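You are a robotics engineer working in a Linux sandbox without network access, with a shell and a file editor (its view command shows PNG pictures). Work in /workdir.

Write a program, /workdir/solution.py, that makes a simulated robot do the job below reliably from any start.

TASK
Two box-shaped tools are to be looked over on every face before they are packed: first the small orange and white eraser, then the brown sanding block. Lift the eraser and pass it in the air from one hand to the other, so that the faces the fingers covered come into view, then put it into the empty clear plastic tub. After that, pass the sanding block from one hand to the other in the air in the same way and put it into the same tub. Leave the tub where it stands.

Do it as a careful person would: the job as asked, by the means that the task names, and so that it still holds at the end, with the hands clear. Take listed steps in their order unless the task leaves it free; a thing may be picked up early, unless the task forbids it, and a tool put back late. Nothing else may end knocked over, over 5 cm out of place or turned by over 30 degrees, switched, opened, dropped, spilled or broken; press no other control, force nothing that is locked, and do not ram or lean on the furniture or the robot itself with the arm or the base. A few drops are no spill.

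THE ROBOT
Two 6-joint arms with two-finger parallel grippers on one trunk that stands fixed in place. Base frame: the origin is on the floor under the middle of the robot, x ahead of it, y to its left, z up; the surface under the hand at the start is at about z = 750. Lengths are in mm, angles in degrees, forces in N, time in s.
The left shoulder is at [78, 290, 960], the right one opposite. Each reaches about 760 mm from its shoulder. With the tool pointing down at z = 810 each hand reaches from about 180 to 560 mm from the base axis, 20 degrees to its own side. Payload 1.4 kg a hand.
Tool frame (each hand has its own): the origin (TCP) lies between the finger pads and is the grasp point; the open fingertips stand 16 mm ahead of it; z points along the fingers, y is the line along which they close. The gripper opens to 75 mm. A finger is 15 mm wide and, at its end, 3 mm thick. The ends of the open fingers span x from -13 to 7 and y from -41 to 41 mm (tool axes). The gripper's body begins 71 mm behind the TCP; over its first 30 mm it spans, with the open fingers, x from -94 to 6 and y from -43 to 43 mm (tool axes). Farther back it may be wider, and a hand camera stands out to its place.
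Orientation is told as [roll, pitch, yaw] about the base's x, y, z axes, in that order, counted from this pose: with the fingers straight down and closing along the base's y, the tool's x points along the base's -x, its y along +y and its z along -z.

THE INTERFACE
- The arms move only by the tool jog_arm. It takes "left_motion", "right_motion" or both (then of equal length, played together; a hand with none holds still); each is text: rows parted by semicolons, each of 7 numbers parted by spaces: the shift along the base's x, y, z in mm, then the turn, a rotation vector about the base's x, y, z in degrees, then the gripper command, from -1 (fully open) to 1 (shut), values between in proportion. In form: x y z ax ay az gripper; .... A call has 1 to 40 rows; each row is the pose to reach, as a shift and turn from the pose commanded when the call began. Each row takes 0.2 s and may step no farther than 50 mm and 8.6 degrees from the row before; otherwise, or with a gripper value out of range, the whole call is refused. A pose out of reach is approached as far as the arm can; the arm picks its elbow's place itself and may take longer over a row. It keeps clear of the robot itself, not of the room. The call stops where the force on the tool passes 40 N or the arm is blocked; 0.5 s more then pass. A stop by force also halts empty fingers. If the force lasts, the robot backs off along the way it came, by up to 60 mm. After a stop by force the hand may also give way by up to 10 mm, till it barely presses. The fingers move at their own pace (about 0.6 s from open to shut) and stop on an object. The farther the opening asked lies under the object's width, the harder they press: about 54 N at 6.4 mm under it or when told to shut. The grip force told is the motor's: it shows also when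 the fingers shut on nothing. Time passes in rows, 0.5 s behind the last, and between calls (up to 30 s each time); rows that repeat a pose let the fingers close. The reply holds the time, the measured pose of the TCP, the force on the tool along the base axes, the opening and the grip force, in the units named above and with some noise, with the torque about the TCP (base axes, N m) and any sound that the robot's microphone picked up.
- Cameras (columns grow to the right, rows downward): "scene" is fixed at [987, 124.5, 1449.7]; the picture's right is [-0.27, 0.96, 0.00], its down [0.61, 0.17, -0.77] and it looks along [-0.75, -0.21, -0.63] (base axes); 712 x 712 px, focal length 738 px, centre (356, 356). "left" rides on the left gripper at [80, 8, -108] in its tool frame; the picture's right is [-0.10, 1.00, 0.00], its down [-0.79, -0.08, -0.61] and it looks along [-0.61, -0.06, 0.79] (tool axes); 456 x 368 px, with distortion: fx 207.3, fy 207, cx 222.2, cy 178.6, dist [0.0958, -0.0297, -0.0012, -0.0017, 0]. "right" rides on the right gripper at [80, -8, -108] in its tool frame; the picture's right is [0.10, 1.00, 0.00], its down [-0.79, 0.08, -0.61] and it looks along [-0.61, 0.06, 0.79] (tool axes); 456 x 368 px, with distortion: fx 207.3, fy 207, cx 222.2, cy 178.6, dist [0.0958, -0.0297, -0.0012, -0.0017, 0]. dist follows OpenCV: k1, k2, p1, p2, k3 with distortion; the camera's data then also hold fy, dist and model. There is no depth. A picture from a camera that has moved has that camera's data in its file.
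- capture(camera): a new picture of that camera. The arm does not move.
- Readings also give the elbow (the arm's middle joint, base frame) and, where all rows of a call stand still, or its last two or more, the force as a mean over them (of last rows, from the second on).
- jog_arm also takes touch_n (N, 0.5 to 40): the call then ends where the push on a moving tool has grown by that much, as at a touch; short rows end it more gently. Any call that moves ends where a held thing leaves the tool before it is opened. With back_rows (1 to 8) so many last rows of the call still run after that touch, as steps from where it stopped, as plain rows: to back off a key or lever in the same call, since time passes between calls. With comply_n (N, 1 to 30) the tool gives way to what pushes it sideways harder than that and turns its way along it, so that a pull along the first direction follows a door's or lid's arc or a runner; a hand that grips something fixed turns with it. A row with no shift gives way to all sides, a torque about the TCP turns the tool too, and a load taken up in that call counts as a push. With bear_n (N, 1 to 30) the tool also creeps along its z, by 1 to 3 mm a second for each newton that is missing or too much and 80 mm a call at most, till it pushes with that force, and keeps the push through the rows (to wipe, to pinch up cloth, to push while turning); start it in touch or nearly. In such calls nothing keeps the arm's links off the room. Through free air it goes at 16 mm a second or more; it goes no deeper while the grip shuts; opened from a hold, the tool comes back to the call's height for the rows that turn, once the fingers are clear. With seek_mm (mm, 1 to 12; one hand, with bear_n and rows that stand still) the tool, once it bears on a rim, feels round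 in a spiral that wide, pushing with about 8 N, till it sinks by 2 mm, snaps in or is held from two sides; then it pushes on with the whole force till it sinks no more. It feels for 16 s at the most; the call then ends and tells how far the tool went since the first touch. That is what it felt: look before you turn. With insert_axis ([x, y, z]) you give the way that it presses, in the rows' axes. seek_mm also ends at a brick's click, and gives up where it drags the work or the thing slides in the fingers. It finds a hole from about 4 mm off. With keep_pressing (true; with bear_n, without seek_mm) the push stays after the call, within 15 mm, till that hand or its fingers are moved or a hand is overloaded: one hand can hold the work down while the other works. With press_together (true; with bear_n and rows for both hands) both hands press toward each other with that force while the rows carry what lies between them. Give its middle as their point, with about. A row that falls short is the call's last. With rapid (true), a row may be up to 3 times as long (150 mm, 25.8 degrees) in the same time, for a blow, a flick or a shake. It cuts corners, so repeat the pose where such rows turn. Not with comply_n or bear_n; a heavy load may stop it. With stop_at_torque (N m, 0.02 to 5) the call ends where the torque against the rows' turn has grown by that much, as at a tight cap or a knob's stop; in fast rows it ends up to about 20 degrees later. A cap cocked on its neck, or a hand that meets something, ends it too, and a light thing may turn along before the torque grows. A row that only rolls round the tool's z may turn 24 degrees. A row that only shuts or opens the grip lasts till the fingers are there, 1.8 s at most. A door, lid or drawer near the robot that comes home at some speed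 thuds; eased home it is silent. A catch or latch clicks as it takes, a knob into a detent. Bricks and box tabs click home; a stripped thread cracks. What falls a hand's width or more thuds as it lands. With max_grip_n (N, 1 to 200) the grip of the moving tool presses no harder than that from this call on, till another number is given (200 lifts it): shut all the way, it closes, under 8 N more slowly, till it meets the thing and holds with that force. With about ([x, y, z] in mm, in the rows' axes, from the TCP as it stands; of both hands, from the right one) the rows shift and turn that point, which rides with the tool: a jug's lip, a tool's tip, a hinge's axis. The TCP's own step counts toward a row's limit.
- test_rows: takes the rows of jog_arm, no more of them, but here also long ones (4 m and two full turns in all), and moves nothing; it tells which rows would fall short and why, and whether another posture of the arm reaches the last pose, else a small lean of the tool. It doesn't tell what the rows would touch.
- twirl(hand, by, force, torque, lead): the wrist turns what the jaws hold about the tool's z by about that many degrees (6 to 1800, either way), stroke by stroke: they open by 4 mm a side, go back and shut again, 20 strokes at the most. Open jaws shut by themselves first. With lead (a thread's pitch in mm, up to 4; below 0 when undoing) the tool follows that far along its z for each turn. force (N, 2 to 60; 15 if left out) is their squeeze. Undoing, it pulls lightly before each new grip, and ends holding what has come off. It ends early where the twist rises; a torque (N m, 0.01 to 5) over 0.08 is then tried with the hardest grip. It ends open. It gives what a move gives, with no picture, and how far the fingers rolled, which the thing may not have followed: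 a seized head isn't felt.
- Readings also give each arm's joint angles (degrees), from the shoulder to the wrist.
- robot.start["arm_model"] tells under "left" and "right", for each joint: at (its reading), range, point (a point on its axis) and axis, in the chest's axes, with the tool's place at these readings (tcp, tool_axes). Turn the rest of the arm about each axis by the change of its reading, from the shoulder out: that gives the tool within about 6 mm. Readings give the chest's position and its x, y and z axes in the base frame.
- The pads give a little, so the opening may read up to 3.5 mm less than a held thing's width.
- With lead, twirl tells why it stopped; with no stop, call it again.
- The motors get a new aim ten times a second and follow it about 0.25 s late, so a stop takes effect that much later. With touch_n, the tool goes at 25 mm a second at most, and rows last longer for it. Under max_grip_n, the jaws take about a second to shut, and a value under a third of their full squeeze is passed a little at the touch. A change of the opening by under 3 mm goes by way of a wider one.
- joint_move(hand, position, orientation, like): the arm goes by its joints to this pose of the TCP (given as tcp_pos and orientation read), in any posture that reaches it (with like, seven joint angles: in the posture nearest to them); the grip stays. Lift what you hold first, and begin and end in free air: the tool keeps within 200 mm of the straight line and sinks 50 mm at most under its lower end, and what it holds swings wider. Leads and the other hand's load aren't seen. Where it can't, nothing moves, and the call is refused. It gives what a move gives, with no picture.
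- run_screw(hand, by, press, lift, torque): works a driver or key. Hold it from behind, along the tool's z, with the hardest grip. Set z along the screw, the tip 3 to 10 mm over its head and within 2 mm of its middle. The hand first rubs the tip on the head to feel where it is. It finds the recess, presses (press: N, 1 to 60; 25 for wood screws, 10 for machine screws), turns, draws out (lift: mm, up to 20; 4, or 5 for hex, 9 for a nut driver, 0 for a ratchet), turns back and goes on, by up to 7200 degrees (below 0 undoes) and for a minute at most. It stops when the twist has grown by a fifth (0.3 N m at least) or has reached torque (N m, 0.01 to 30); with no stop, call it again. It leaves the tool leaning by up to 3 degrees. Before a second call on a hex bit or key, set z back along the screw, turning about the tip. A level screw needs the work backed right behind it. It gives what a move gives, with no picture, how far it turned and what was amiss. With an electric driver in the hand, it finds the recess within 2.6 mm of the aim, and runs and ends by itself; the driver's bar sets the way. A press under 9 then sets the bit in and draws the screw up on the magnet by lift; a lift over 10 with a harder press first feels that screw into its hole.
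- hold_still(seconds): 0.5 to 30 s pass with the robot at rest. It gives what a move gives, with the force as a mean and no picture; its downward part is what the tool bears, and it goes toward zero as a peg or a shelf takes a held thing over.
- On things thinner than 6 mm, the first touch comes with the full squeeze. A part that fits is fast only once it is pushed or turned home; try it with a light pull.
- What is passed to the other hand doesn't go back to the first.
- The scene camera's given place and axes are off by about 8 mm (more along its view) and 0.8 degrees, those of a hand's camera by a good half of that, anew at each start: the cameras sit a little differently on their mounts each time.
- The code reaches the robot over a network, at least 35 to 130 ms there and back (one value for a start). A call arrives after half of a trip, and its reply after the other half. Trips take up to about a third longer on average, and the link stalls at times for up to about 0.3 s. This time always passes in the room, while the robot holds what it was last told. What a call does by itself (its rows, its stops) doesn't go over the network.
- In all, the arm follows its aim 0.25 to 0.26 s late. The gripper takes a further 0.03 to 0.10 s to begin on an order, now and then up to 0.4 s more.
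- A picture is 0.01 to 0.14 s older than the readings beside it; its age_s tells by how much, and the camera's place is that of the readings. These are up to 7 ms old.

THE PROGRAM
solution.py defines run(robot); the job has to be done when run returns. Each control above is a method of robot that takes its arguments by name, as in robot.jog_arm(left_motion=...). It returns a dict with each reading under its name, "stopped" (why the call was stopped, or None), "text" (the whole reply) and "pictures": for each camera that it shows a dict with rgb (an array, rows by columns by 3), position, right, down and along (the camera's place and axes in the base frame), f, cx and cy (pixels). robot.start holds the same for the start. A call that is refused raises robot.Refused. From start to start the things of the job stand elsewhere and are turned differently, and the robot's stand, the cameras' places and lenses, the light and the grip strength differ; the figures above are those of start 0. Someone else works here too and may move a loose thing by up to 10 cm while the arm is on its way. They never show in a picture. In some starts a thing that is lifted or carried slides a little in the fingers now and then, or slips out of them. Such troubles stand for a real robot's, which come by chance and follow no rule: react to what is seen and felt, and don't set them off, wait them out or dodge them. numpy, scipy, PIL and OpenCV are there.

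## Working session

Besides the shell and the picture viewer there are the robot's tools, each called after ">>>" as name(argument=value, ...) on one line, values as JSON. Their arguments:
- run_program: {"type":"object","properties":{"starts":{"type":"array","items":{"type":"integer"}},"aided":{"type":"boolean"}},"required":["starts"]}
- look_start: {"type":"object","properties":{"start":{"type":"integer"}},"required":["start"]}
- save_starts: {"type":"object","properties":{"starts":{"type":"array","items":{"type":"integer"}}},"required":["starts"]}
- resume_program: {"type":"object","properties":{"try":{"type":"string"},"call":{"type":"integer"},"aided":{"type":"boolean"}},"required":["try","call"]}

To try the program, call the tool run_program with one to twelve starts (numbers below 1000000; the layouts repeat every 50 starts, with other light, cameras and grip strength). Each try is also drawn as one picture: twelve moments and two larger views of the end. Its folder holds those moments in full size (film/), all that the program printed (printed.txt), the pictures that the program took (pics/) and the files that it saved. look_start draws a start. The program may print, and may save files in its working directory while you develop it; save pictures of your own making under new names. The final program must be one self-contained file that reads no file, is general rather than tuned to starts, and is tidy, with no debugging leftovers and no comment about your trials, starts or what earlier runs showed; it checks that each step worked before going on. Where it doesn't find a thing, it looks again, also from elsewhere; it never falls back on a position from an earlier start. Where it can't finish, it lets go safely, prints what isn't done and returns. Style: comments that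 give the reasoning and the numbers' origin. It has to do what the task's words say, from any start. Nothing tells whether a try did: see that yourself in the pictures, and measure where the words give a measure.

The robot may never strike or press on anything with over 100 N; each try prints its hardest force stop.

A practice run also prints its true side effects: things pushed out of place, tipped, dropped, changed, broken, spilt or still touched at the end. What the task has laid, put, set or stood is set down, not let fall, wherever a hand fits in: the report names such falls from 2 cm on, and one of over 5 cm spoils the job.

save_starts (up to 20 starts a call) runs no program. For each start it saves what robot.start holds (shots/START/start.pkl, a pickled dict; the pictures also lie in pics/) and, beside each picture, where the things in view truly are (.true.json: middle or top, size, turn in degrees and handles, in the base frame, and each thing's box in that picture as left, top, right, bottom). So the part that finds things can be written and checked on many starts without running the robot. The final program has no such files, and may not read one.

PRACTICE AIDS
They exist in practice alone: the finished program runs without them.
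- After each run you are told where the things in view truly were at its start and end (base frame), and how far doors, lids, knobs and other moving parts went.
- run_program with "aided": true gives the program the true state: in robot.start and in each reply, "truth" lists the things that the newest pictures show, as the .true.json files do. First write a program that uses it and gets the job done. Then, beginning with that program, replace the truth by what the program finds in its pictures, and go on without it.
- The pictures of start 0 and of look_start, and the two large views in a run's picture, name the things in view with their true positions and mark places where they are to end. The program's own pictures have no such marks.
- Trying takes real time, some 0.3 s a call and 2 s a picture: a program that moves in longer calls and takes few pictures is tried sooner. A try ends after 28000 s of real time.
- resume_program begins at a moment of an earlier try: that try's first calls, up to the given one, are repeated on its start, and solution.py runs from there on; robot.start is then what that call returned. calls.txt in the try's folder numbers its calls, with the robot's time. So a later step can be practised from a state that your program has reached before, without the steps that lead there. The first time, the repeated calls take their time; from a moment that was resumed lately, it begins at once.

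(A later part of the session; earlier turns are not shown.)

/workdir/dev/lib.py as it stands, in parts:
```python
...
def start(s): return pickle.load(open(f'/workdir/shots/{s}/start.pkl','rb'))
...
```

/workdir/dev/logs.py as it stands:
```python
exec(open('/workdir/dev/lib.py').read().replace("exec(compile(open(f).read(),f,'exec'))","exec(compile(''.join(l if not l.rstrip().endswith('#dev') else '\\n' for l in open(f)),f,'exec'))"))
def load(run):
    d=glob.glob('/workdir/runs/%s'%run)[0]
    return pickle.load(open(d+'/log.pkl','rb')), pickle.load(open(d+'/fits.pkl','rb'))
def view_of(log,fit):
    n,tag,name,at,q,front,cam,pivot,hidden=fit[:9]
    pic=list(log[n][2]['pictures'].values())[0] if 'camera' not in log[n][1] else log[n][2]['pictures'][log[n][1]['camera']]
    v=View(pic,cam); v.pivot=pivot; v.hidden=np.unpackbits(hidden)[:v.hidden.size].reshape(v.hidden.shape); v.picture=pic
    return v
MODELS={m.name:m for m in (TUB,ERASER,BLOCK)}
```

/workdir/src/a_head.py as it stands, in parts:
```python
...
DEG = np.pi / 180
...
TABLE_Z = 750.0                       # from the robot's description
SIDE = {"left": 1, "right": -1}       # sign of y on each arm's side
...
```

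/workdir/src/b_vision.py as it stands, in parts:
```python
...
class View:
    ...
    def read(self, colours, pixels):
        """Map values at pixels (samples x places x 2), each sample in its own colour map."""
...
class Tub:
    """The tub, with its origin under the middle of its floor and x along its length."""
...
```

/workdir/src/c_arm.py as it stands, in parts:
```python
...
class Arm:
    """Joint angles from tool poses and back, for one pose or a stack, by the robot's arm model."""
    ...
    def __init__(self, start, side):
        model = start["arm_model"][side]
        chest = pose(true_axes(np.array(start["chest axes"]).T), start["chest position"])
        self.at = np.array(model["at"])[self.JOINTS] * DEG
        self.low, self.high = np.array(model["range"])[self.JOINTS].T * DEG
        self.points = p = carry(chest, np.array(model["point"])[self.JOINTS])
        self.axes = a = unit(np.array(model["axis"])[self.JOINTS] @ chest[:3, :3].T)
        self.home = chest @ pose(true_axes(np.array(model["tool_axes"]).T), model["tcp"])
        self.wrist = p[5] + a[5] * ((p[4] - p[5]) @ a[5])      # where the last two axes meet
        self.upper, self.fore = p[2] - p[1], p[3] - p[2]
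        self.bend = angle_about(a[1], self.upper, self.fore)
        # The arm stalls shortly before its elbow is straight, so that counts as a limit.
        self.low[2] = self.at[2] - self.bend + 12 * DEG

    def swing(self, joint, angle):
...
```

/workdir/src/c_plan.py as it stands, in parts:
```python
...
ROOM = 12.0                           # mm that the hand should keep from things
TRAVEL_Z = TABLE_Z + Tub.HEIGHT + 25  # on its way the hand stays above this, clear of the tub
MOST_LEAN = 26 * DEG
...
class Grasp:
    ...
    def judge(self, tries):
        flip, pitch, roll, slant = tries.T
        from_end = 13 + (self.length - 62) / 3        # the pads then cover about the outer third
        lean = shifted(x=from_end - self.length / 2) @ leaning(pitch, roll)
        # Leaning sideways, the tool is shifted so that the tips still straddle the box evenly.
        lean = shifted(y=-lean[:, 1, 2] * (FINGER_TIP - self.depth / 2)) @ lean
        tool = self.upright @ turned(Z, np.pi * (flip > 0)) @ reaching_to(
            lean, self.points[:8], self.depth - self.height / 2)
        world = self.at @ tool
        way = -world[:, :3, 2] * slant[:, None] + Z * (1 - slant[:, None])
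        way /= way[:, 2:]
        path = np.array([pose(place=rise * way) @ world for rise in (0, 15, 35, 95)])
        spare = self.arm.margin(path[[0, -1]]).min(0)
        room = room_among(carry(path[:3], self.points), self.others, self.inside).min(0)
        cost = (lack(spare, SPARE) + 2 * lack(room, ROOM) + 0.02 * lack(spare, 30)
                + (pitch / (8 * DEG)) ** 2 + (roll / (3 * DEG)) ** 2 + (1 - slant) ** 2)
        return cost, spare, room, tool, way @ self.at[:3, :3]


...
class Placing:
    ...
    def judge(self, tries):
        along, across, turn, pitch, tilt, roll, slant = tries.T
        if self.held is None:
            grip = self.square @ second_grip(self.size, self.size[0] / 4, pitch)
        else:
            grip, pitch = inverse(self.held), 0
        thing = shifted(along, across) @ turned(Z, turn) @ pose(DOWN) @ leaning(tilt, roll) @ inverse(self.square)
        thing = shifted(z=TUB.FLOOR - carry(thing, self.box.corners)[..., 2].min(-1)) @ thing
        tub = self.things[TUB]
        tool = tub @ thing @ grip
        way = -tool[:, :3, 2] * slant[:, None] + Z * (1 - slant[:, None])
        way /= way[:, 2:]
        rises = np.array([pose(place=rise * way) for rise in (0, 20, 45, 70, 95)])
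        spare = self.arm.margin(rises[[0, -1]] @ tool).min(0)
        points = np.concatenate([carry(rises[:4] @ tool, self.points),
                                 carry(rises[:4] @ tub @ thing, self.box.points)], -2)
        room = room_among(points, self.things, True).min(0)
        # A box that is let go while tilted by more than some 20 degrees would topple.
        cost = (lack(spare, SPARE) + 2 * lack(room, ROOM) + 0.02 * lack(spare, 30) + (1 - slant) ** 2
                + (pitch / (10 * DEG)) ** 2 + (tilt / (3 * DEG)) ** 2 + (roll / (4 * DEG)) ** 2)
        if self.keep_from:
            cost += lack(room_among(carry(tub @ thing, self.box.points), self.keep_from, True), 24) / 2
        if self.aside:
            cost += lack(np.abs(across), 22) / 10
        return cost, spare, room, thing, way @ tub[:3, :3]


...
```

```bash
cd /workdir && cat > dev/rows.py <<'EOF'
exec(open('/workdir/dev/logs.py').read())
log,fits=load(sys.argv[1]); side=sys.argv[2]
for n,(c,a,r) in enumerate(log):
    if not int(sys.argv[3])<=n<=int(sys.argv[4]): continue
    if c=='capture':
        p=r['pictures'][a['camera']]; print(n,'capture',p['position'],p.get('age_s')); continue
    if side+'_motion' not in a: continue
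    rows=a[side+'_motion'].split(';')
    print(n,'t',r['t'],len(rows),'rows, last',rows[-1],'| read',r[side+'_tcp_pos'],r[side+'_orientation'],r[side+'_joint angles'],r[side+'_force'])
EOF
python3 dev/rows.py 010_start2 left 35 57; sed -n 36,60p runs/010_start2/calls.txt | cut -c1-150
```

```text
35 capture [ 415.3  232.6 1059.4] 0.033
36 t 73.4 27 rows, last -23.90 -244.96 -93.76 39.10 -90.56 -141.39 1.00 | read [477.8, -32.6, 864.3] [13.8, -17.2, -115.3] [38.9, 49.6, 0.0, 60.7, 51.8, 77.1, -72.2] [-8.2, 5.5, 0.9]
37 capture [506.5  72.3 942.5] 0.041
38 t 76.8 3 rows, last 12.36 -0.32 -18.35 3.79 2.70 -2.48 1.00 | read [491.7, -37.4, 851.9] [10.4, -14.9, -117.1] [38.7, 60.1, 0.0, 43.3, 63.1, 77.8, -75.6] [4.5, -3.7, 1.8]
39 t 77.8 2 rows, last -6.29 -3.76 3.50 -0.83 0.27 -0.67 1.00 | read [484.4, -36.7, 842.0] [9.2, -15.1, -117.3] [39.0, 59.6, 0.0, 46.3, 61.8, 77.3, -75.7] [0.6, 0.0, -0.6]
40 t 79.0 2 rows, last 5.36 6.29 -5.52 1.10 0.25 1.29 1.00 | read [488.1, -33.2, 843.9] [9.1, -14.6, -116.7] [38.6, 60.2, 0.0, 44.8, 62.9, 77.9, -75.6] [-11.7, 7.7, -0.3]
41 capture [525.7  64.3 928. ] 0.022
42 t 80.5 1 rows, last 1.76 -3.72 3.87 -1.06 0.67 0.05 1.00 | read [491.8, -37.0, 849.3] [9.3, -15.4, -116.7] [38.4, 61.9, 0.0, 40.2, 65.3, 77.1, -75.6] [4.2, -3.7, 1.3]
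43 t 81.5 2 rows, last 1.40 2.02 8.13 -0.03 -1.10 0.26 1.00 | read [491.6, -34.4, 846.1] [9.0, -15.2, -116.5] [38.3, 61.7, 0.0, 41.3, 64.7, 77.2, -75.6] [-1.0, 0.7, -1.3]
44 t 82.5 1 rows, last -2.33 -4.73 4.96 -0.31 -0.16 -0.01 1.00 | read [489.3, -35.6, 845.9] [8.7, -15.3, -116.1] [38.5, 61.7, 0.0, 41.2, 64.9, 77.2, -75.1] [1.0, 0.8, 0.1]
45 capture [527.3  62.7 928.6] 0.044
46 t 85.9 9 rows, last 4.94 -19.23 -63.40 1.23 0.74 -0.49 1.00 | read [497.8, -56.1, 799.5] [9.0, -14.9, -116.4] [39.8, 71.7, 0.0, 32.3, 63.5, 77.8, -74.1] [0.5, 1.1, 0.9]
47 t 86.7 1 rows, last -2.68 0.64 -4.23 0.63 0.60 -0.65 1.00 | read [493.5, -54.3, 791.7] [8.1, -14.4, -116.5] [40.0, 71.7, 0.0, 34.0, 62.9, 78.1, -74.3] [-5.4, 5.2, 0.6]
48 t 87.7 2 rows, last 4.95 -1.26 7.03 -1.11 -0.00 0.34 1.00 | read [492.4, -53.1, 786.4] [6.3, -14.4, -116.1] [39.8, 76.1, 0.0, 26.1, 68.0, 77.6, -74.4] [3.5, -2.4, -0.4]
49 capture [535.8  40.8 872.5] 0.036
50 t 89.3 1 rows, last -2.86 5.01 -1.44 -0.84 -1.80 0.81 1.00 | read [496.7, -55.7, 796.6] [11.4, -15.7, -116.9] [39.8, 66.1, 0.0, 44.6, 54.5, 77.6, -74.0] [-3.8, 2.5, 0.6]
51 t 91.0 5 rows, last -14.49 6.62 -31.09 3.50 3.86 -0.99 1.00 | read [480.8, -43.1, 776.7] [5.8, -13.2, -115.9] [40.1, 68.9, 0.0, 42.6, 59.4, 78.7, -74.2] [-10.7, 9.7, 2.6]
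52 t 92.0 2 rows, last 8.12 -4.12 -1.36 -2.58 -0.43 0.90 1.00 | read [490.8, -52.5, 774.7] [8.2, -15.4, -116.1] [39.7, 70.1, 0.0, 41.0, 57.1, 77.2, -73.9] [-3.8, 2.5, 0.6]
53 t 93.4 4 rows, last -3.99 -5.63 -25.78 1.58 0.13 -0.45 1.00 | read [497.1, -59.5, 772.3] [9.5, -14.0, -116.1] [40.4, 72.9, 0.0, 36.3, 57.9, 79.0, -73.3] [-7.0, 6.3, 8.0]
54 capture [532.8  37.9 857.2] 0.048
55 t 95.5 2 rows, last 0.00 0.00 0.00 0.00 0.00 0.00 0.36 | read [496.8, -59.6, 766.9] [9.9, -14.2, -116.3] [40.4, 72.3, 0.0, 38.6, 55.8, 78.9, -73.4] [-5.7, 5.1, 6.0]
56 t 97.7 8 rows, last 1.84 30.74 112.94 -0.95 -0.61 -0.02 0.36 | read [484.2, -25.0, 840.9] [6.1, -14.5, -115.5] [38.0, 62.2, 0.0, 41.2, 67.4, 77.3, -75.8] [-3.2, 2.1, -1.9]
57 capture [525.3  70.9 925. ] 0.035
36 73.4 s jog_arm
37 73.5 s capture
38 76.8 s jog_arm
39 77.8 s jog_arm
40 79.0 s jog_arm
41 79.1 s capture
42 80.5 s jog_arm
43 81.5 s jog_arm
44 82.5 s jog_arm
45 82.7 s capture
46 85.9 s jog_arm
47 86.7 s jog_arm
48 87.7 s jog_arm
49 87.9 s capture
50 89.3 s jog_arm
51 91.0 s jog_arm
52 92.0 s jog_arm
53 93.4 s jog_arm
54 93.6 s capture
55 95.5 s jog_arm
56 97.7 s jog_arm
57 97.8 s capture
58 98.0 s capture
59 101.7 s jog_arm
60 107.0 s jog_arm
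```

```bash
cd /workdir && cat > solution.py <<'EOF'
import numpy as np
def run(robot):
    def rep(tag, r):
        t=[x for x in r['truth'] if x['name']=='eraser'][0]
        print(tag, r['t'], r['left_tcp_pos'], r['left_orientation'], r['left_joint angles'], 'true-read', np.round(np.array(t['centre'])-r['left_tcp_pos'],1), t['tilt'])
    def jog(text, n=3):
        rep('jog ', robot.jog_arm(left_motion=text))
        for i in range(n): rep('hold', robot.hold_still(seconds=0.5))
    rep('hold', robot.hold_still(seconds=0.5))
    jog('2.5 -0.6 3.5 -0.55 0 0.17 1; 4.95 -1.26 7.03 -1.11 -0.00 0.34 1.00')
    jog('-2.86 5.01 -1.44 -0.84 -1.80 0.81 1.00')
    jog('2.86 -5.01 1.44 0.84 1.80 -0.81 1.00')
    jog(';'.join(' '.join('%.2f'%(v*k/6) for v in (-2.86,5.01,-1.44,-0.84,-1.80,0.81))+' 1' for k in range(1,7)))
    jog(';'.join(' '.join('%.2f'%(-v*k/6) for v in (-2.86,5.01,-1.44,-0.84,-1.80,0.81))+' 1' for k in range(1,7)))
EOF
```

```text
(no output)
```

>>> resume_program(try="010_start2", call=47, aided=true)

```text
start 2: the program ran to its end; ended at 111 s after 21 calls; force stops 0; side effects: eraser is still touched; picture: runs/011_start2/film.png
truly, at the start (base frame, mm): eraser middle [445.0, -271.0, 756.0], turned 143.0 degrees; scrap tub middle [475.0, -34.0, 785.0], turned 75.0 degrees; sanding block middle [547.0, 263.0, 765.0], turned -150.0 degrees
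truly, at the end (base frame, mm): eraser middle [487.0, -55.0, 789.0], turned -114.0 degrees; scrap tub middle [475.0, -34.0, 785.0], turned 75.0 degrees; sanding block middle [547.0, 263.0, 765.0], turned -150.0 degrees; foam offcut middle [778.0, 83.0, 789.0], turned 3.0 degrees; foam offcut middle [822.0, 79.0, 823.0], turned 94.0 degrees; foam flower middle [906.0, -117.0, 791.0], turned 90.0 degrees; foam offcut middle [831.0, 72.0, 806.0], turned 67.0 degrees; foam flower middle [909.0, -195.0, 791.0], turned 90.0 degrees; foam tulip middle [921.0, -145.0, 807.0], turned 90.0 degrees; foam offcut middle [779.0, 201.0, 819.0], turned 96.0 degrees; foam flower middle [935.0, -66.0, 791.0], turned 90.0 degrees; foam offcut middle [804.0, 179.0, 810.0], turned 144.0 degrees; foam leaf middle [897.0, 17.0, 785.0], turned 126.0 degrees
, 27.1, 67.8, 77.7, -74.3] true-read [ 0.7 -6.7 12.6] 77
hold 90.0 [494.6, -54.6, 785.3] [6.9, -14.5, -116.1] [39.8, 76.0, 0.0, 26.6, 67.0, 77.7, -74.3] true-read [-13.6   4.6  -7.3] 79
hold 91.1 [494.5, -54.6, 785.4] [6.9, -14.5, -116.1] [39.8, 76.0, 0.0, 26.6, 67.0, 77.7, -74.3] true-read [-13.5   4.6  -7.4] 79
hold 92.2 [494.5, -54.6, 785.4] [6.9, -14.5, -116.1] [39.8, 76.0, 0.0, 26.7, 67.0, 77.7, -74.3] true-read [-13.5   5.6  -7.4] 79
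jog  93.1 [496.9, -55.5, 796.3] [11.1, -15.6, -116.9] [39.7, 66.6, 0.0, 43.4, 55.3, 77.6, -74.0] true-read [-29.9  18.5 -23.3] 78
hold 94.2 [494.6, -53.5, 801.5] [10.8, -15.5, -116.8] [39.7, 65.6, 0.0, 44.3, 55.8, 77.7, -74.0] true-read [-23.6  13.5 -25.5] 79
hold 95.3 [496.3, -55.0, 803.9] [11.3, -15.6, -116.9] [39.7, 65.6, 0.0, 43.8, 55.8, 77.7, -74.0] true-read [-6.3 -2.  -3.9] 75
hold 96.5 [496.4, -55.0, 803.9] [11.3, -15.6, -116.9] [39.7, 65.6, 0.0, 43.8, 55.8, 77.7, -74.0] true-read [-6.4 -2.  -3.9] 75
jog  97.3 [495.4, -54.9, 790.8] [7.7, -14.8, -116.3] [39.8, 74.0, 0.0, 29.6, 65.3, 77.6, -74.3] true-read [  3.6 -11.1  10.2] 76
hold 98.4 [495.7, -55.5, 784.2] [7.4, -14.8, -116.2] [39.8, 75.1, 0.0, 28.7, 65.2, 77.6, -74.3] true-read [-6.7 -1.5 -0.2] 77
hold 99.5 [494.2, -54.2, 782.1] [7.0, -14.7, -116.1] [39.8, 75.1, 0.0, 29.1, 65.3, 77.6, -74.3] true-read [-11.2   3.2  -6.1] 79
hold 100.7 [494.2, -54.2, 782.2] [7.0, -14.7, -116.1] [39.8, 75.1, 0.0, 29.1, 65.3, 77.6, -74.3] true-read [-11.2   3.2  -6.2] 79
jog  102.5 [492.2, -51.3, 788.0] [9.7, -15.3, -116.5] [39.7, 66.9, 0.0, 44.6, 55.3, 77.6, -74.0] true-read [-18.2   8.3 -19. ] 79
hold 103.6 [492.8, -51.9, 789.9] [9.8, -15.3, -116.5] [39.7, 66.9, 0.0, 44.2, 55.6, 77.6, -74.0] true-read [-6.8 -2.1 -4.9] 76
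hold 104.7 [492.9, -52.0, 790.0] [9.8, -15.3, -116.5] [39.7, 66.9, 0.0, 44.1, 55.6, 77.6, -74.0] true-read [-6.9 -2.  -5. ] 76
hold 105.9 [492.9, -52.0, 790.1] [9.9, -15.3, -116.5] [39.7, 66.9, 0.0, 44.1, 55.6, 77.6, -74.0] true-read [-6.9 -2.  -4.1] 76
jog  107.7 [496.8, -56.6, 796.5] [8.3, -15.1, -116.5] [39.7, 73.5, 0.0, 29.4, 65.4, 77.4, -74.3] true-read [ 0.2 -7.4  8.5] 75
hold 108.8 [497.2, -56.9, 794.9] [8.4, -15.2, -116.5] [39.7, 73.4, 0.0, 29.9, 64.8, 77.4, -74.3] true-read [-10.2   1.9  -5.9] 78
hold 110.0 [497.2, -56.9, 794.9] [8.4, -15.2, -116.5] [39.7, 73.4, 0.0, 29.9, 64.8, 77.4, -74.3] true-read [-10.2   1.9  -5.9] 78
hold 111.1 [497.2, -56.9, 794.8] [8.4, -15.2, -116.5] [39.7, 73.4, 0.0, 29.9, 64.8, 77.4, -74.3] true-read [-10.2   1.9  -5.8] 78
```

```bash
cd /workdir && cat > solution.py <<'EOF'
import numpy as np
def run(robot):
    def rep(r):
        t=[x for x in r['truth'] if x['name']=='eraser'][0]
        return r['t'], r['left_joint angles'][3], np.array(t['centre'])-r['left_tcp_pos'], np.array(r['left_tcp_pos'])
    out=open('out.txt','w')
    def jog(shift, rows, n=4):
        rs=[rep(robot.jog_arm(left_motion=';'.join('%.2f %.2f %.2f 0 0 0 1'%tuple(np.array(shift)*k/rows) for k in range(1,rows+1))))]
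        for i in range(n): rs.append(rep(robot.jog_arm(left_motion='0 0 0 0 0 0 1')))
        print(np.round(shift), rows, 'elbow', rs[0][1], rs[-1][1], 'settled', np.round(rs[-1][2]), 'transient', [round(float(np.linalg.norm(r[2]-rs[-1][2])),1) for r in rs[:-1]], 'read drift', np.round(rs[-1][3]-rs[0][3],1), file=out, flush=True)
    inward=np.array([-0.77,0.64,0])
    jog((0,0,40),6)
    for i in range(9): jog(inward*12,2)
    for i in range(9): jog(-inward*12,2)
    for i in range(3): jog(inward*12,12)
    for i in range(3): jog(-inward*12,12)
    jog(inward*100,4); jog(-inward*100,4); jog(inward*100,14); jog(-inward*100,14)
EOF
```

```text
(no output)
```

>>> resume_program(try="010_start2", call=47, aided=true)

```text
start 2: the program ran to its end; ended at 234 s after 145 calls; force stops 0; side effects: scrap tub tipped; scrap tub on the floor; scrap tub was pushed out of place; eraser is still touched; scrap tub was dropped, not set down; picture: runs/012_start2/film.png
truly, at the start (base frame, mm): eraser middle [445.0, -271.0, 756.0], turned 143.0 degrees; scrap tub middle [475.0, -34.0, 785.0], turned 75.0 degrees; sanding block middle [547.0, 263.0, 765.0], turned -150.0 degrees
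truly, at the end (base frame, mm): eraser middle [455.0, -53.0, 812.0], turned -115.0 degrees; scrap tub middle [451.0, 129.0, 35.0], turned -125.0 degrees; sanding block middle [547.0, 263.0, 765.0], turned -150.0 degrees; foam offcut middle [778.0, 83.0, 789.0], turned 3.0 degrees; foam offcut middle [822.0, 79.0, 823.0], turned 94.0 degrees; foam offcut middle [831.0, 72.0, 806.0], turned 67.0 degrees; foam flower middle [906.0, -117.0, 791.0], turned 90.0 degrees; foam flower middle [909.0, -195.0, 791.0], turned 90.0 degrees; foam offcut middle [779.0, 201.0, 819.0], turned 96.0 degrees; foam tulip middle [921.0, -145.0, 807.0], turned 90.0 degrees; foam flower middle [935.0, -66.0, 791.0], turned 90.0 degrees; foam offcut middle [804.0, 179.0, 810.0], turned 144.0 degrees
```

```bash
cd /workdir && cat runs/012_start2/out.txt
```

```text
[ 0  0 40] 6 elbow 17.6 17.4 settled [-15.  10.  -9.] transient [46.6, 29.2, 0.1, 0.1] read drift [ 4.8 -4.4 12.5]
[-9.  8.  0.] 2 elbow 39.4 40.0 settled [-7.  1. -5.] transient [53.0, 71.0, 66.8, 32.9] read drift [-1.7  1.5  7.2]
[-9.  8.  0.] 2 elbow 49.3 49.4 settled [-5. -0. -5.] transient [7.2, 0.7, 0.7, 0.1] read drift [-0.3  0.5 -0.3]
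[-9.  8.  0.] 2 elbow 56.0 56.2 settled [-3. -2. -4.] transient [0.9, 0.2, 0.1, 0.1] read drift [-0.6  0.4 -0.7]
[-9.  8.  0.] 2 elbow 62.2 62.2 settled [-3. -2. -5.] transient [0.2, 0.1, 0.1, 0.0] read drift [-0.2  0.  -0.1]
[-9.  8.  0.] 2 elbow 68.4 68.4 settled [-2. -2. -5.] transient [0.5, 0.1, 0.1, 0.1] read drift [-0.4 -0.1 -0.3]
[-9.  8.  0.] 2 elbow 73.7 73.7 settled [-2. -2. -5.] transient [0.2, 0.2, 0.1, 0.1] read drift [-0.2  0.   0. ]
[-9.  8.  0.] 2 elbow 78.6 78.6 settled [-1. -3. -4.] transient [0.3, 0.1, 0.0, 0.0] read drift [-0.2  0.  -0.2]
[-9.  8.  0.] 2 elbow 83.2 83.2 settled [-2. -2. -4.] transient [0.4, 0.1, 0.1, 0.0] read drift [-0.4 -0.1  0. ]
[-9.  8.  0.] 2 elbow 87.5 87.5 settled [-1. -2. -3.] transient [0.3, 0.2, 0.0, 0.0] read drift [-0.1  0.2 -0.2]
[ 9. -8. -0.] 2 elbow 84.2 84.2 settled [-1. -3. -3.] transient [0.4, 0.1, 0.1, 0.1] read drift [-0.1 -0.1 -0.4]
[ 9. -8. -0.] 2 elbow 79.8 79.6 settled [-2. -2. -4.] transient [0.9, 0.1, 0.1, 0.1] read drift [ 0.9 -0.1  0.1]
[ 9. -8. -0.] 2 elbow 74.7 74.6 settled [-2. -2. -3.] transient [0.2, 0.1, 0.1, 0.1] read drift [ 0.2 -0.1  0.1]
[ 9. -8. -0.] 2 elbow 69.4 69.3 settled [-3. -3. -4.] transient [0.9, 0.1, 0.0, 0.0] read drift [0.8 0.1 0.5]
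[ 9. -8. -0.] 2 elbow 63.2 63.2 settled [-4. -2. -4.] transient [0.3, 0.1, 0.1, 0.0] read drift [ 0.2 -0.1  0.2]
[ 9. -8. -0.] 2 elbow 56.4 56.3 settled [-4. -2. -4.] transient [0.3, 0.1, 0.1, 0.0] read drift [ 0.2 -0.1  0.2]
[ 9. -8. -0.] 2 elbow 48.6 48.6 settled [-5. -2. -4.] transient [0.1, 0.0, 0.0, 0.0] read drift [0.1 0.  0.1]
[ 9. -8. -0.] 2 elbow 37.0 36.7 settled [-7. -0. -5.] transient [10.2, 0.2, 0.2, 0.1] read drift [ 0.9 -0.8  0.6]
[ 9. -8. -0.] 2 elbow 17.3 17.5 settled [-16.   7. -10.] transient [41.6, 66.5, 51.6, 19.1] read drift [ 6.5 -5.1  8.4]
[-9.  8.  0.] 12 elbow 38.9 38.3 settled [-7. -1. -8.] transient [69.5, 34.9, 1.1, 0.1] read drift [ 0.8 -0.2 -1.3]
[-9.  8.  0.] 12 elbow 47.6 47.6 settled [-5. -3. -8.] transient [0.2, 0.1, 0.1, 0.0] read drift [-0.1  0.1 -0.1]
[-9.  8.  0.] 12 elbow 55.5 55.5 settled [-4. -3. -8.] transient [0.1, 0.1, 0.1, 0.1] read drift [0.  0.1 0.1]
[ 9. -8. -0.] 12 elbow 48.9 48.8 settled [-5. -3. -7.] transient [0.1, 0.1, 0.1, 0.0] read drift [ 0.1 -0.1  0. ]
[ 9. -8. -0.] 12 elbow 38.1 38.1 settled [-6. -1. -8.] transient [0.4, 0.1, 0.0, 0.0] read drift [-0.2 -0.3  0.1]
[ 9. -8. -0.] 12 elbow 17.7 17.8 settled [-16.   7. -11.] transient [53.7, 20.1, 0.1, 0.1] read drift [ 8.8 -7.7 16.7]
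[-77.  64.   0.] 4 elbow 87.5 88.7 settled [-13.   4. -17.] transient [105.0, 111.8, 74.8, 37.6] read drift [-15.1   1.5   3.5]
[ 77. -64.  -0.] 4 elbow 31.9 31.1 settled [-11.  -0. -11.] transient [36.5, 41.8, 11.5, 0.1] read drift [ -0.4   1.3 -12.5]
[-77.  64.   0.] 14 elbow 87.1 87.1 settled [-2. -4. -8.] transient [0.1, 0.1, 0.0, 0.0] read drift [-0.1  0.  -0.1]
[ 77. -64.  -0.] 14 elbow 30.7 30.3 settled [-12.   0. -11.] transient [37.4, 15.1, 0.1, 0.1] read drift [ 3.  -2.4 -3.9]
```

```bash
cd /workdir && cat dev/t_plan.py; cat > dev/t3.py <<'EOF'
exec(open('/workdir/dev/logs.py').read())
st=start(0)
for s in SIDE:
    a=Arm(st,s); print(s,'low',a.low/DEG,'high',a.high/DEG,'straight',(a.at[2]-a.bend)/DEG,np.linalg.norm(a.upper),np.linalg.norm(a.fore), st['arm_model'][s]['range'])
for run in sorted(glob.glob('/workdir/runs/010*')):
    log,fits=load(run.split('/')[-1])
    for s in SIDE:
        q=np.array([r[s+'_joint angles'] for c,a,r in log if s+'_joint angles' in r])[:,Arm.JOINTS]
        print(run[-7:],s,q.min(0),q.max(0))
EOF
python3 dev/t3.py
```

```text
from lib import *
def tp(T,n): 
    c=np.array(T[n]['centre'])-(0,0,35*(n=='scrap tub')); return pose(rot(T[n]['yaw']*DEG*Z),c)
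def lean(R): 
    return np.degrees(np.arcsin([R[2,0],R[2,1]]))
for s in range(int(sys.argv[1]),int(sys.argv[2])):
    st=start(s); T=truth(s); A={h:Arm(st,h) for h in SIDE}; P={ERASER:tp(T,'eraser'),BLOCK:tp(T,'sanding block'),TUB:tp(T,'scrap tub')}
    row=[]; t0=time.time()
    for b,h in ((ERASER,'right'),(BLOCK,'left')):
        g=Grasp(A[h],b,P[b],{k:v for k,v in P.items() if k is not b}); row.append('c%3.0f sp%3.0f rm%3.0f p%3.0f r%3.0f'%(g.cost,g.spare,min(g.room,99),*lean(P[b]@g.tool)))
    t1=time.time()
    e,b=shared_placing((A['left'],A['right']),P[TUB])
    gap=room_among(carry(e.thing,ERASER.points),{BLOCK:b.thing},True)
    for g in (e,b): row.append('c%3.0f sp%3.0f rm%3.0f u%3.0f v%3.0f y%4.0f p%3.0f t%3.0f r%3.0f'%(g.cost,g.spare,g.room,*g.choice[:2],*g.choice[2:6]/DEG))
    print('%2d'%s,' | '.join(row),'gap%3.0f %.1f %.1f'%(gap,t1-t0,time.time()-t1))
left low [-148.   -88.    25.7  -88.     2.  -118. ] high [173. 118. 175.  88. 178. 118.] straight 13.746759290535584 264.0349408695751 252.25903353497574 [[-148.0, 173.0], [-88.0, 118.0], [0.0, 0.0], [2.0, 175.0], [-88.0, 88.0], [2.0, 178.0], [-118.0, 118.0]]
right low [-148.   -88.    25.8  -88.     2.  -118. ] high [173. 118. 175.  88. 178. 118.] straight 13.753957880290663 263.98742394288416 252.27814015486956 [[-148.0, 173.0], [-88.0, 118.0], [0.0, 0.0], [2.0, 175.0], [-88.0, 88.0], [2.0, 178.0], [-118.0, 118.0]]
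_start1 left [-29.3  10.7  85.6  81.8  89.6 -29.3] [28.1 12.1 85.8 83.3 90.3 28. ]
_start1 right [-29.2   5.4  87.6  48.1  89.8 -29. ] [14.5 42.8 92.4 81.9 91.8 54.2]
_start2 left [-29.3  12.3  26.1  41.2  41.1 -76.1] [40.4 76.1 89.3 84.9 96.7 82. ]
_start2 right [-34.4   4.5  77.  -65.5  90.  -34.2] [ 66.1  48.7 106.4  82.2 142.   36.9]
_start3 left [-30.    7.1  35.2 -58.7  38.  -86.6] [ 65.   68.6 104.4  87.6 144.   88.6]
_start3 right [-32.4   5.7  45.2 -72.5  45.2 -32. ] [ 71.1  69.  100.   82.8 150.2  95.1]
_start4 left [-29.4  11.7  48.1  39.8  39.9 -29.4] [ 41.8  55.  105.7  83.6  95.   95.5]
_start4 right [-33.4   4.6  79.7 -63.1  86.1 -66.3] [ 67.9  49.6 102.1  82.5 147.1  21. ]
_start5 left [-29.7   8.9  46.9 -63.4  38.8 -29.3] [ 64.9  65.7 106.3  83.1 140.9  92.9]
_start5 right [-39.1   4.3  42.8 -69.9  42.8 -38.8] [ 69.1  65.2 101.8  82.4 146.7  91.2]
_start6 left [-29.3   8.4  87.   81.2  90.1 -29.3] [39.8 11.5 88.3 82.7 90.7 39.9]
_start6 right [-35.7   5.2  51.   55.5  83.  -36.5] [ 11.5  62.   92.3  82.2  90.4 -29.5]
_start7 left [-29.6   8.5  74.1  71.1  43.  -29.4] [ 6.2 38.9 92.8 87.2 90.1 84.7]
_start7 right [-29.5   6.3  53.8 -60.3  90.3 -29.3] [ 62.9  61.7  91.3  82.2 141.   25.3]
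_start8 left [-29.8  11.9  55.8 -68.2  37.8 -61.9] [ 68.   60.5 102.9  83.7 145.9  90. ]
_start8 right [-33.9   4.5  61.3 -56.2  38.3 -93.5] [ 65.7  55.3 108.2  82.5 144.7 100.6]
```

```bash
cd /workdir && python3 - <<'EOF'
import re
p='src/c_arm.py'; s=open(p).read()
s=s.replace("""        # The arm stalls shortly before its elbow is straight, so that counts as a limit.
        self.low[2] = self.at[2] - self.bend + 12 * DEG
""","""        # With the elbow within some 20 degrees of straight, the hand strays from its reading
        # by centimetres for seconds after each move, so that counts as the joint's limit.
        self.straight = self.at[2] - self.bend
        self.low[2] = self.straight + 22 * DEG
""")
open(p,'w').write(s)
p='src/c_plan.py'; s=open(p).read()
s=s.replace("(0, 15, 35, 95)","(0, 15, 35, HOVER)").replace("(0, 20, 45, 70, 95)","(0, 20, 45, 70, HOVER)")
s=s.replace("TRAVEL_Z = TABLE_Z + Tub.HEIGHT + 25  #","HOVER = 110.0\nTRAVEL_Z = TABLE_Z + Tub.HEIGHT + 40  #")
open(p,'w').write(s)
EOF
cd dev && (python3 t_plan.py 0 20 > /tmp/p1.txt & python3 t_plan.py 20 40 > /tmp/p2.txt; wait; cat /tmp/p1.txt /tmp/p2.txt)
```

```text
 0 c  2 sp 21 rm 14 p  4 r  0 | c  1 sp 28 rm 62 p -5 r -0 | c 13 sp 27 rm 11 u 11 v-25 y   3 p-13 t -1 r 11 | c  4 sp 23 rm 12 u 15 v 19 y-176 p -5 t -1 r  6 gap 22 0.6 6.8
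 1 c  0 sp 29 rm 71 p -1 r  0 | c  0 sp 29 rm 99 p -3 r  0 | c 11 sp 28 rm 12 u 40 v-23 y-171 p-17 t -2 r -9 | c  6 sp 24 rm 12 u  7 v 17 y-171 p-12 t -3 r  1 gap 22 0.6 5.6
 2 c  0 sp 28 rm 99 p -4 r  0 | c  4 sp 26 rm 99 p-15 r -1 | c 18 sp 18 rm 12 u-18 v-27 y 172 p-15 t -1 r-14 | c  6 sp 25 rm 11 u -1 v 18 y  -8 p-15 t -3 r -2 gap 23 0.4 5.4
 3 c  9 sp 22 rm 54 p-22 r  2 | c  1 sp 25 rm 99 p -0 r  1 | c 25 sp 14 rm 11 u  4 v 27 y  -4 p -1 t -6 r-11 | c  5 sp 27 rm 12 u  5 v-18 y 173 p-13 t -2 r -2 gap 20 0.5 7.1
 4 c  1 sp 27 rm 12 p -5 r -1 | c  1 sp 27 rm 45 p -6 r  1 | c 33 sp 14 rm 11 u-37 v-27 y   2 p-17 t -7 r 16 | c 22 sp 14 rm 12 u -8 v 20 y  -1 p-26 t -7 r -7 gap 23 0.6 6.7
 5 c  0 sp 27 rm 99 p -3 r  1 | c  2 sp 22 rm 73 p  0 r -3 | c 12 sp 22 rm 12 u-34 v-24 y  -6 p-17 t -2 r 10 | c  7 sp 26 rm 12 u -2 v 18 y  -6 p-18 t -3 r -4 gap 23 0.5 6.9
 6 c  4 sp 26 rm 21 p-15 r -1 | c  0 sp 29 rm 99 p -1 r  0 | c 22 sp 20 rm 12 u-33 v-25 y 171 p-23 t -3 r-14 | c  5 sp 23 rm 12 u -8 v 17 y -10 p -8 t -3 r  1 gap 22 0.6 5.9
 7 c  2 sp 27 rm 14 p-12 r  1 | c  0 sp 29 rm 13 p -1 r  0 | c 11 sp 25 rm 12 u-39 v-23 y  -8 p-17 t -2 r  9 | c 18 sp 17 rm 12 u -7 v 17 y  -8 p-26 t -7 r -2 gap 22 0.5 6.1
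 8 c  2 sp 23 rm 48 p  2 r -3 | c  3 sp 27 rm 85 p-13 r  1 | c 15 sp 39 rm 11 u 10 v 28 y  -7 p -6 t -4 r-12 | c  4 sp 26 rm 12 u  8 v-18 y 172 p-11 t -2 r -1 gap 22 0.5 5.6
 9 c  0 sp 28 rm 64 p -2 r  0 | c  2 sp 25 rm 99 p-11 r  1 | c 13 sp 19 rm 12 u 38 v 23 y 172 p-14 t -3 r  9 | c  4 sp 26 rm 12 u  7 v-18 y 173 p-11 t -1 r -2 gap 22 0.5 5.2
10 c  1 sp 28 rm 49 p -6 r  0 | c  2 sp 27 rm 99 p-12 r  0 | c 51 sp 13 rm 11 u 39 v 23 y 174 p -6 t  2 r 24 | c 17 sp 20 rm 11 u  1 v-17 y 172 p-25 t -6 r -1 gap 20 0.4 4.9
11 c  5 sp 20 rm 99 p  1 r -5 | c 11 sp 19 rm 72 p-20 r -5 | c 17 sp 20 rm 12 u-28 v-24 y  -2 p-19 t -4 r 10 | c 11 sp 20 rm 12 u-14 v 20 y  -1 p -6 t -1 r-12 gap 22 0.4 5.0
12 c  0 sp 29 rm 99 p -1 r  0 | c  0 sp 29 rm 99 p  0 r -0 | c 17 sp 20 rm 12 u 40 v-22 y-170 p-20 t -5 r -6 | c 22 sp 17 rm 11 u  6 v 17 y-168 p-25 t -9 r -1 gap 21 0.5 5.6
13 c  0 sp 28 rm 99 p -3 r  0 | c  1 sp 26 rm 19 p -8 r  1 | c 12 sp 24 rm 11 u-33 v-24 y  -1 p-16 t -2 r 10 | c 11 sp 21 rm 12 u  5 v 20 y-180 p-14 t -1 r 11 gap 22 0.4 6.0
14 c  8 sp 23 rm 82 p-21 r -0 | c  2 sp 27 rm 40 p -9 r -0 | c 12 sp 23 rm 12 u 40 v 25 y 177 p -5 t -0 r 11 | c  5 sp 26 rm 12 u  4 v-18 y 173 p-13 t -2 r -2 gap 22 0.5 5.6
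15 c  1 sp 27 rm 99 p -7 r -1 | c  0 sp 28 rm 99 p -5 r  0 | c  8 sp 38 rm 12 u-40 v-24 y  -4 p -7 t -1 r 10 | c  5 sp 23 rm 12 u-14 v 19 y  -4 p -5 t -1 r -6 gap 23 0.4 5.5
16 c  0 sp 29 rm 55 p -2 r -0 | c  0 sp 29 rm 99 p -3 r  0 | c 13 sp 42 rm 12 u-10 v-26 y 173 p -8 t -2 r-12 | c  5 sp 26 rm 12 u -2 v 18 y  -7 p-14 t -1 r -3 gap 22 0.4 5.8
17 c  0 sp 29 rm 99 p -1 r  0 | c  1 sp 27 rm 53 p -5 r -1 | c  5 sp 28 rm 12 u  5 v-22 y   5 p -8 t -1 r  7 | c 40 sp 14 rm 12 u-12 v 18 y   5 p-26 t-10 r-16 gap 23 0.5 5.9
18 c  0 sp 32 rm 58 p -0 r -0 | c  1 sp 26 rm 88 p -3 r  1 | c 16 sp 31 rm 11 u-14 v-28 y 173 p -9 t -4 r-13 | c  4 sp 25 rm 12 u-11 v 18 y  -8 p -8 t -2 r -1 gap 22 0.9 6.1
19 c  0 sp 27 rm 13 p -4 r -1 | c  0 sp 28 rm 97 p  0 r -1 | c 12 sp 30 rm 11 u 40 v 26 y-180 p -2 t  1 r 11 | c  4 sp 27 rm 12 u  8 v-18 y 174 p-11 t -2 r -4 gap 22 0.4 5.8
20 c  0 sp 29 rm 75 p -3 r  0 | c  1 sp 26 rm 99 p -8 r -1 | c 83 sp 13 rm  9 u 41 v-29 y 175 p 13 t -0 r-26 | c  6 sp 26 rm 12 u -3 v 18 y  -6 p-17 t -2 r -4 gap 18 0.6 6.3
21 c  4 sp 25 rm 99 p-15 r  2 | c  0 sp 28 rm 68 p -5 r -0 | c 12 sp 30 rm 11 u-40 v 23 y   9 p-17 t -3 r -8 | c 23 sp 15 rm 11 u  4 v-16 y  13 p-22 t -9 r -4 gap 22 0.5 5.7
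22 c  5 sp 20 rm 99 p -1 r  5 | c  1 sp 27 rm 95 p -7 r  0 | c 10 sp 30 rm 12 u-40 v-24 y  -7 p-13 t -3 r 10 | c  4 sp 27 rm 12 u -8 v 18 y  -7 p-10 t -1 r -3 gap 23 0.3 5.4
23 c  3 sp 24 rm 33 p-11 r  2 | c  0 sp 31 rm 99 p -0 r  0 | c 38 sp 14 rm 11 u-32 v 26 y   1 p -6 t -1 r-17 | c  7 sp 26 rm 12 u  6 v-17 y-180 p-14 t -3 r -4 gap 19 0.7 6.0
24 c  1 sp 25 rm 37 p -6 r -2 | c  0 sp 28 rm 99 p -4 r -0 | c  7 sp 32 rm 12 u-39 v-24 y  -1 p -3 t  0 r 10 | c 10 sp 22 rm 12 u -4 v 20 y  -1 p-15 t -1 r -9 gap 23 0.4 6.1
25 c  4 sp 26 rm 68 p-14 r  1 | c  3 sp 26 rm 99 p-12 r -1 | c157 sp 13 rm  9 u-42 v-22 y 157 p-11 t-16 r-24 | c 92 sp 13 rm 10 u  6 v  6 y -24 p-26 t-15 r 18 gap 13 0.4 5.7
26 c  3 sp 25 rm 19 p-10 r  2 | c  1 sp 27 rm 64 p -9 r  0 | c 15 sp 33 rm 11 u-40 v 24 y   9 p-18 t -4 r -8 | c  9 sp 16 rm 11 u-11 v-17 y  12 p  8 t -3 r -4 gap 21 0.4 5.4
27 c  1 sp 24 rm 74 p  2 r  2 | c  1 sp 27 rm 99 p -5 r  0 | c 15 sp 40 rm 11 u 12 v 27 y  -7 p -9 t -3 r-13 | c  3 sp 26 rm 12 u  9 v-17 y 172 p -8 t -1 r -2 gap 22 0.3 5.4
28 c  7 sp 23 rm 81 p-19 r  2 | c  1 sp 27 rm 87 p -5 r  1 | c  9 sp 26 rm 12 u  3 v-24 y   1 p -9 t -0 r 10 | c  8 sp 21 rm 12 u  9 v 20 y-178 p-11 t -1 r  9 gap 22 0.4 6.2
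29 c  4 sp 26 rm 99 p-15 r  1 | c  2 sp 22 rm 99 p -1 r -3 | c  9 sp 26 rm 12 u-33 v-24 y  -2 p-12 t -1 r 10 | c 10 sp 21 rm 12 u -2 v 20 y  -1 p-16 t -1 r -9 gap 23 0.6 6.3
30 c  0 sp 29 rm 69 p -1 r  0 | c  0 sp 28 rm 74 p  1 r -0 | c  9 sp 41 rm 11 u 40 v 24 y 176 p -9 t -0 r 10 | c 11 sp 23 rm 12 u  4 v-18 y 176 p-24 t -3 r -5 gap 23 0.4 5.6
31 c  0 sp 27 rm 23 p -2 r -1 | c  1 sp 27 rm 99 p -8 r  0 | c  9 sp 37 rm 11 u 38 v 24 y 174 p-13 t -1 r  9 | c  3 sp 25 rm 12 u 12 v-19 y 175 p -3 t -0 r -4 gap 22 0.6 5.6
32 c  0 sp 28 rm 85 p -1 r  0 | c  1 sp 27 rm 49 p -7 r -1 | c 15 sp 22 rm 12 u-31 v-24 y   0 p-18 t -1 r 11 | c 14 sp 18 rm 12 u  2 v 20 y   1 p-20 t -2 r-10 gap 22 0.4 4.8
33 c  2 sp 20 rm 99 p  5 r  0 | c  1 sp 26 rm 89 p -8 r -1 | c 26 sp 13 rm 11 u 41 v 23 y 168 p -8 t -5 r 12 | c 17 sp 18 rm 11 u  5 v-16 y 170 p-26 t -5 r -1 gap 21 0.3 5.2
34 c  1 sp 24 rm 62 p  4 r -0 | c  2 sp 26 rm 99 p-10 r  0 | c 16 sp 33 rm 11 u-17 v-28 y 172 p -9 t -4 r-13 | c  4 sp 24 rm 12 u-11 v 17 y  -9 p -7 t -2 r -0 gap 22 0.4 5.2
35 c  2 sp 24 rm 85 p -6 r  2 | c  1 sp 27 rm 60 p -5 r -1 | c 12 sp 24 rm 12 u-34 v-24 y  -6 p-16 t -3 r 10 | c  4 sp 27 rm 12 u -7 v 18 y  -6 p-11 t -1 r -4 gap 23 0.4 5.6
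36 c  2 sp 22 rm 84 p  3 r  2 | c  0 sp 28 rm 99 p -3 r  0 | c 11 sp 41 rm 11 u-40 v-24 y  -7 p-13 t -3 r  9 | c  3 sp 27 rm 12 u-15 v 18 y  -6 p -5 t -1 r -3 gap 22 0.4 5.3
37 c 30 sp 14 rm 99 p-25 r-11 | c  2 sp 27 rm 42 p -9 r -0 | c 20 sp 17 rm 12 u 39 v 23 y 173 p -7 t  1 r 14 | c  6 sp 26 rm 12 u  3 v-18 y 172 p-14 t -3 r -2 gap 22 0.5 6.1
38 c  2 sp 24 rm 15 p -9 r -2 | c  1 sp 27 rm 21 p -6 r  1 | c  9 sp 36 rm 12 u-39 v-23 y  -7 p-13 t -2 r  9 | c  4 sp 25 rm 12 u -6 v 18 y  -6 p-11 t -1 r -3 gap 23 0.5 6.6
39 c  0 sp 29 rm 51 p -2 r -0 | c  0 sp 28 rm 71 p  1 r  0 | c 13 sp 38 rm 12 u -8 v-27 y 174 p -6 t -3 r-12 | c  6 sp 25 rm 12 u -1 v 18 y  -7 p-16 t -2 r -3 gap 22 0.6 7.2
```

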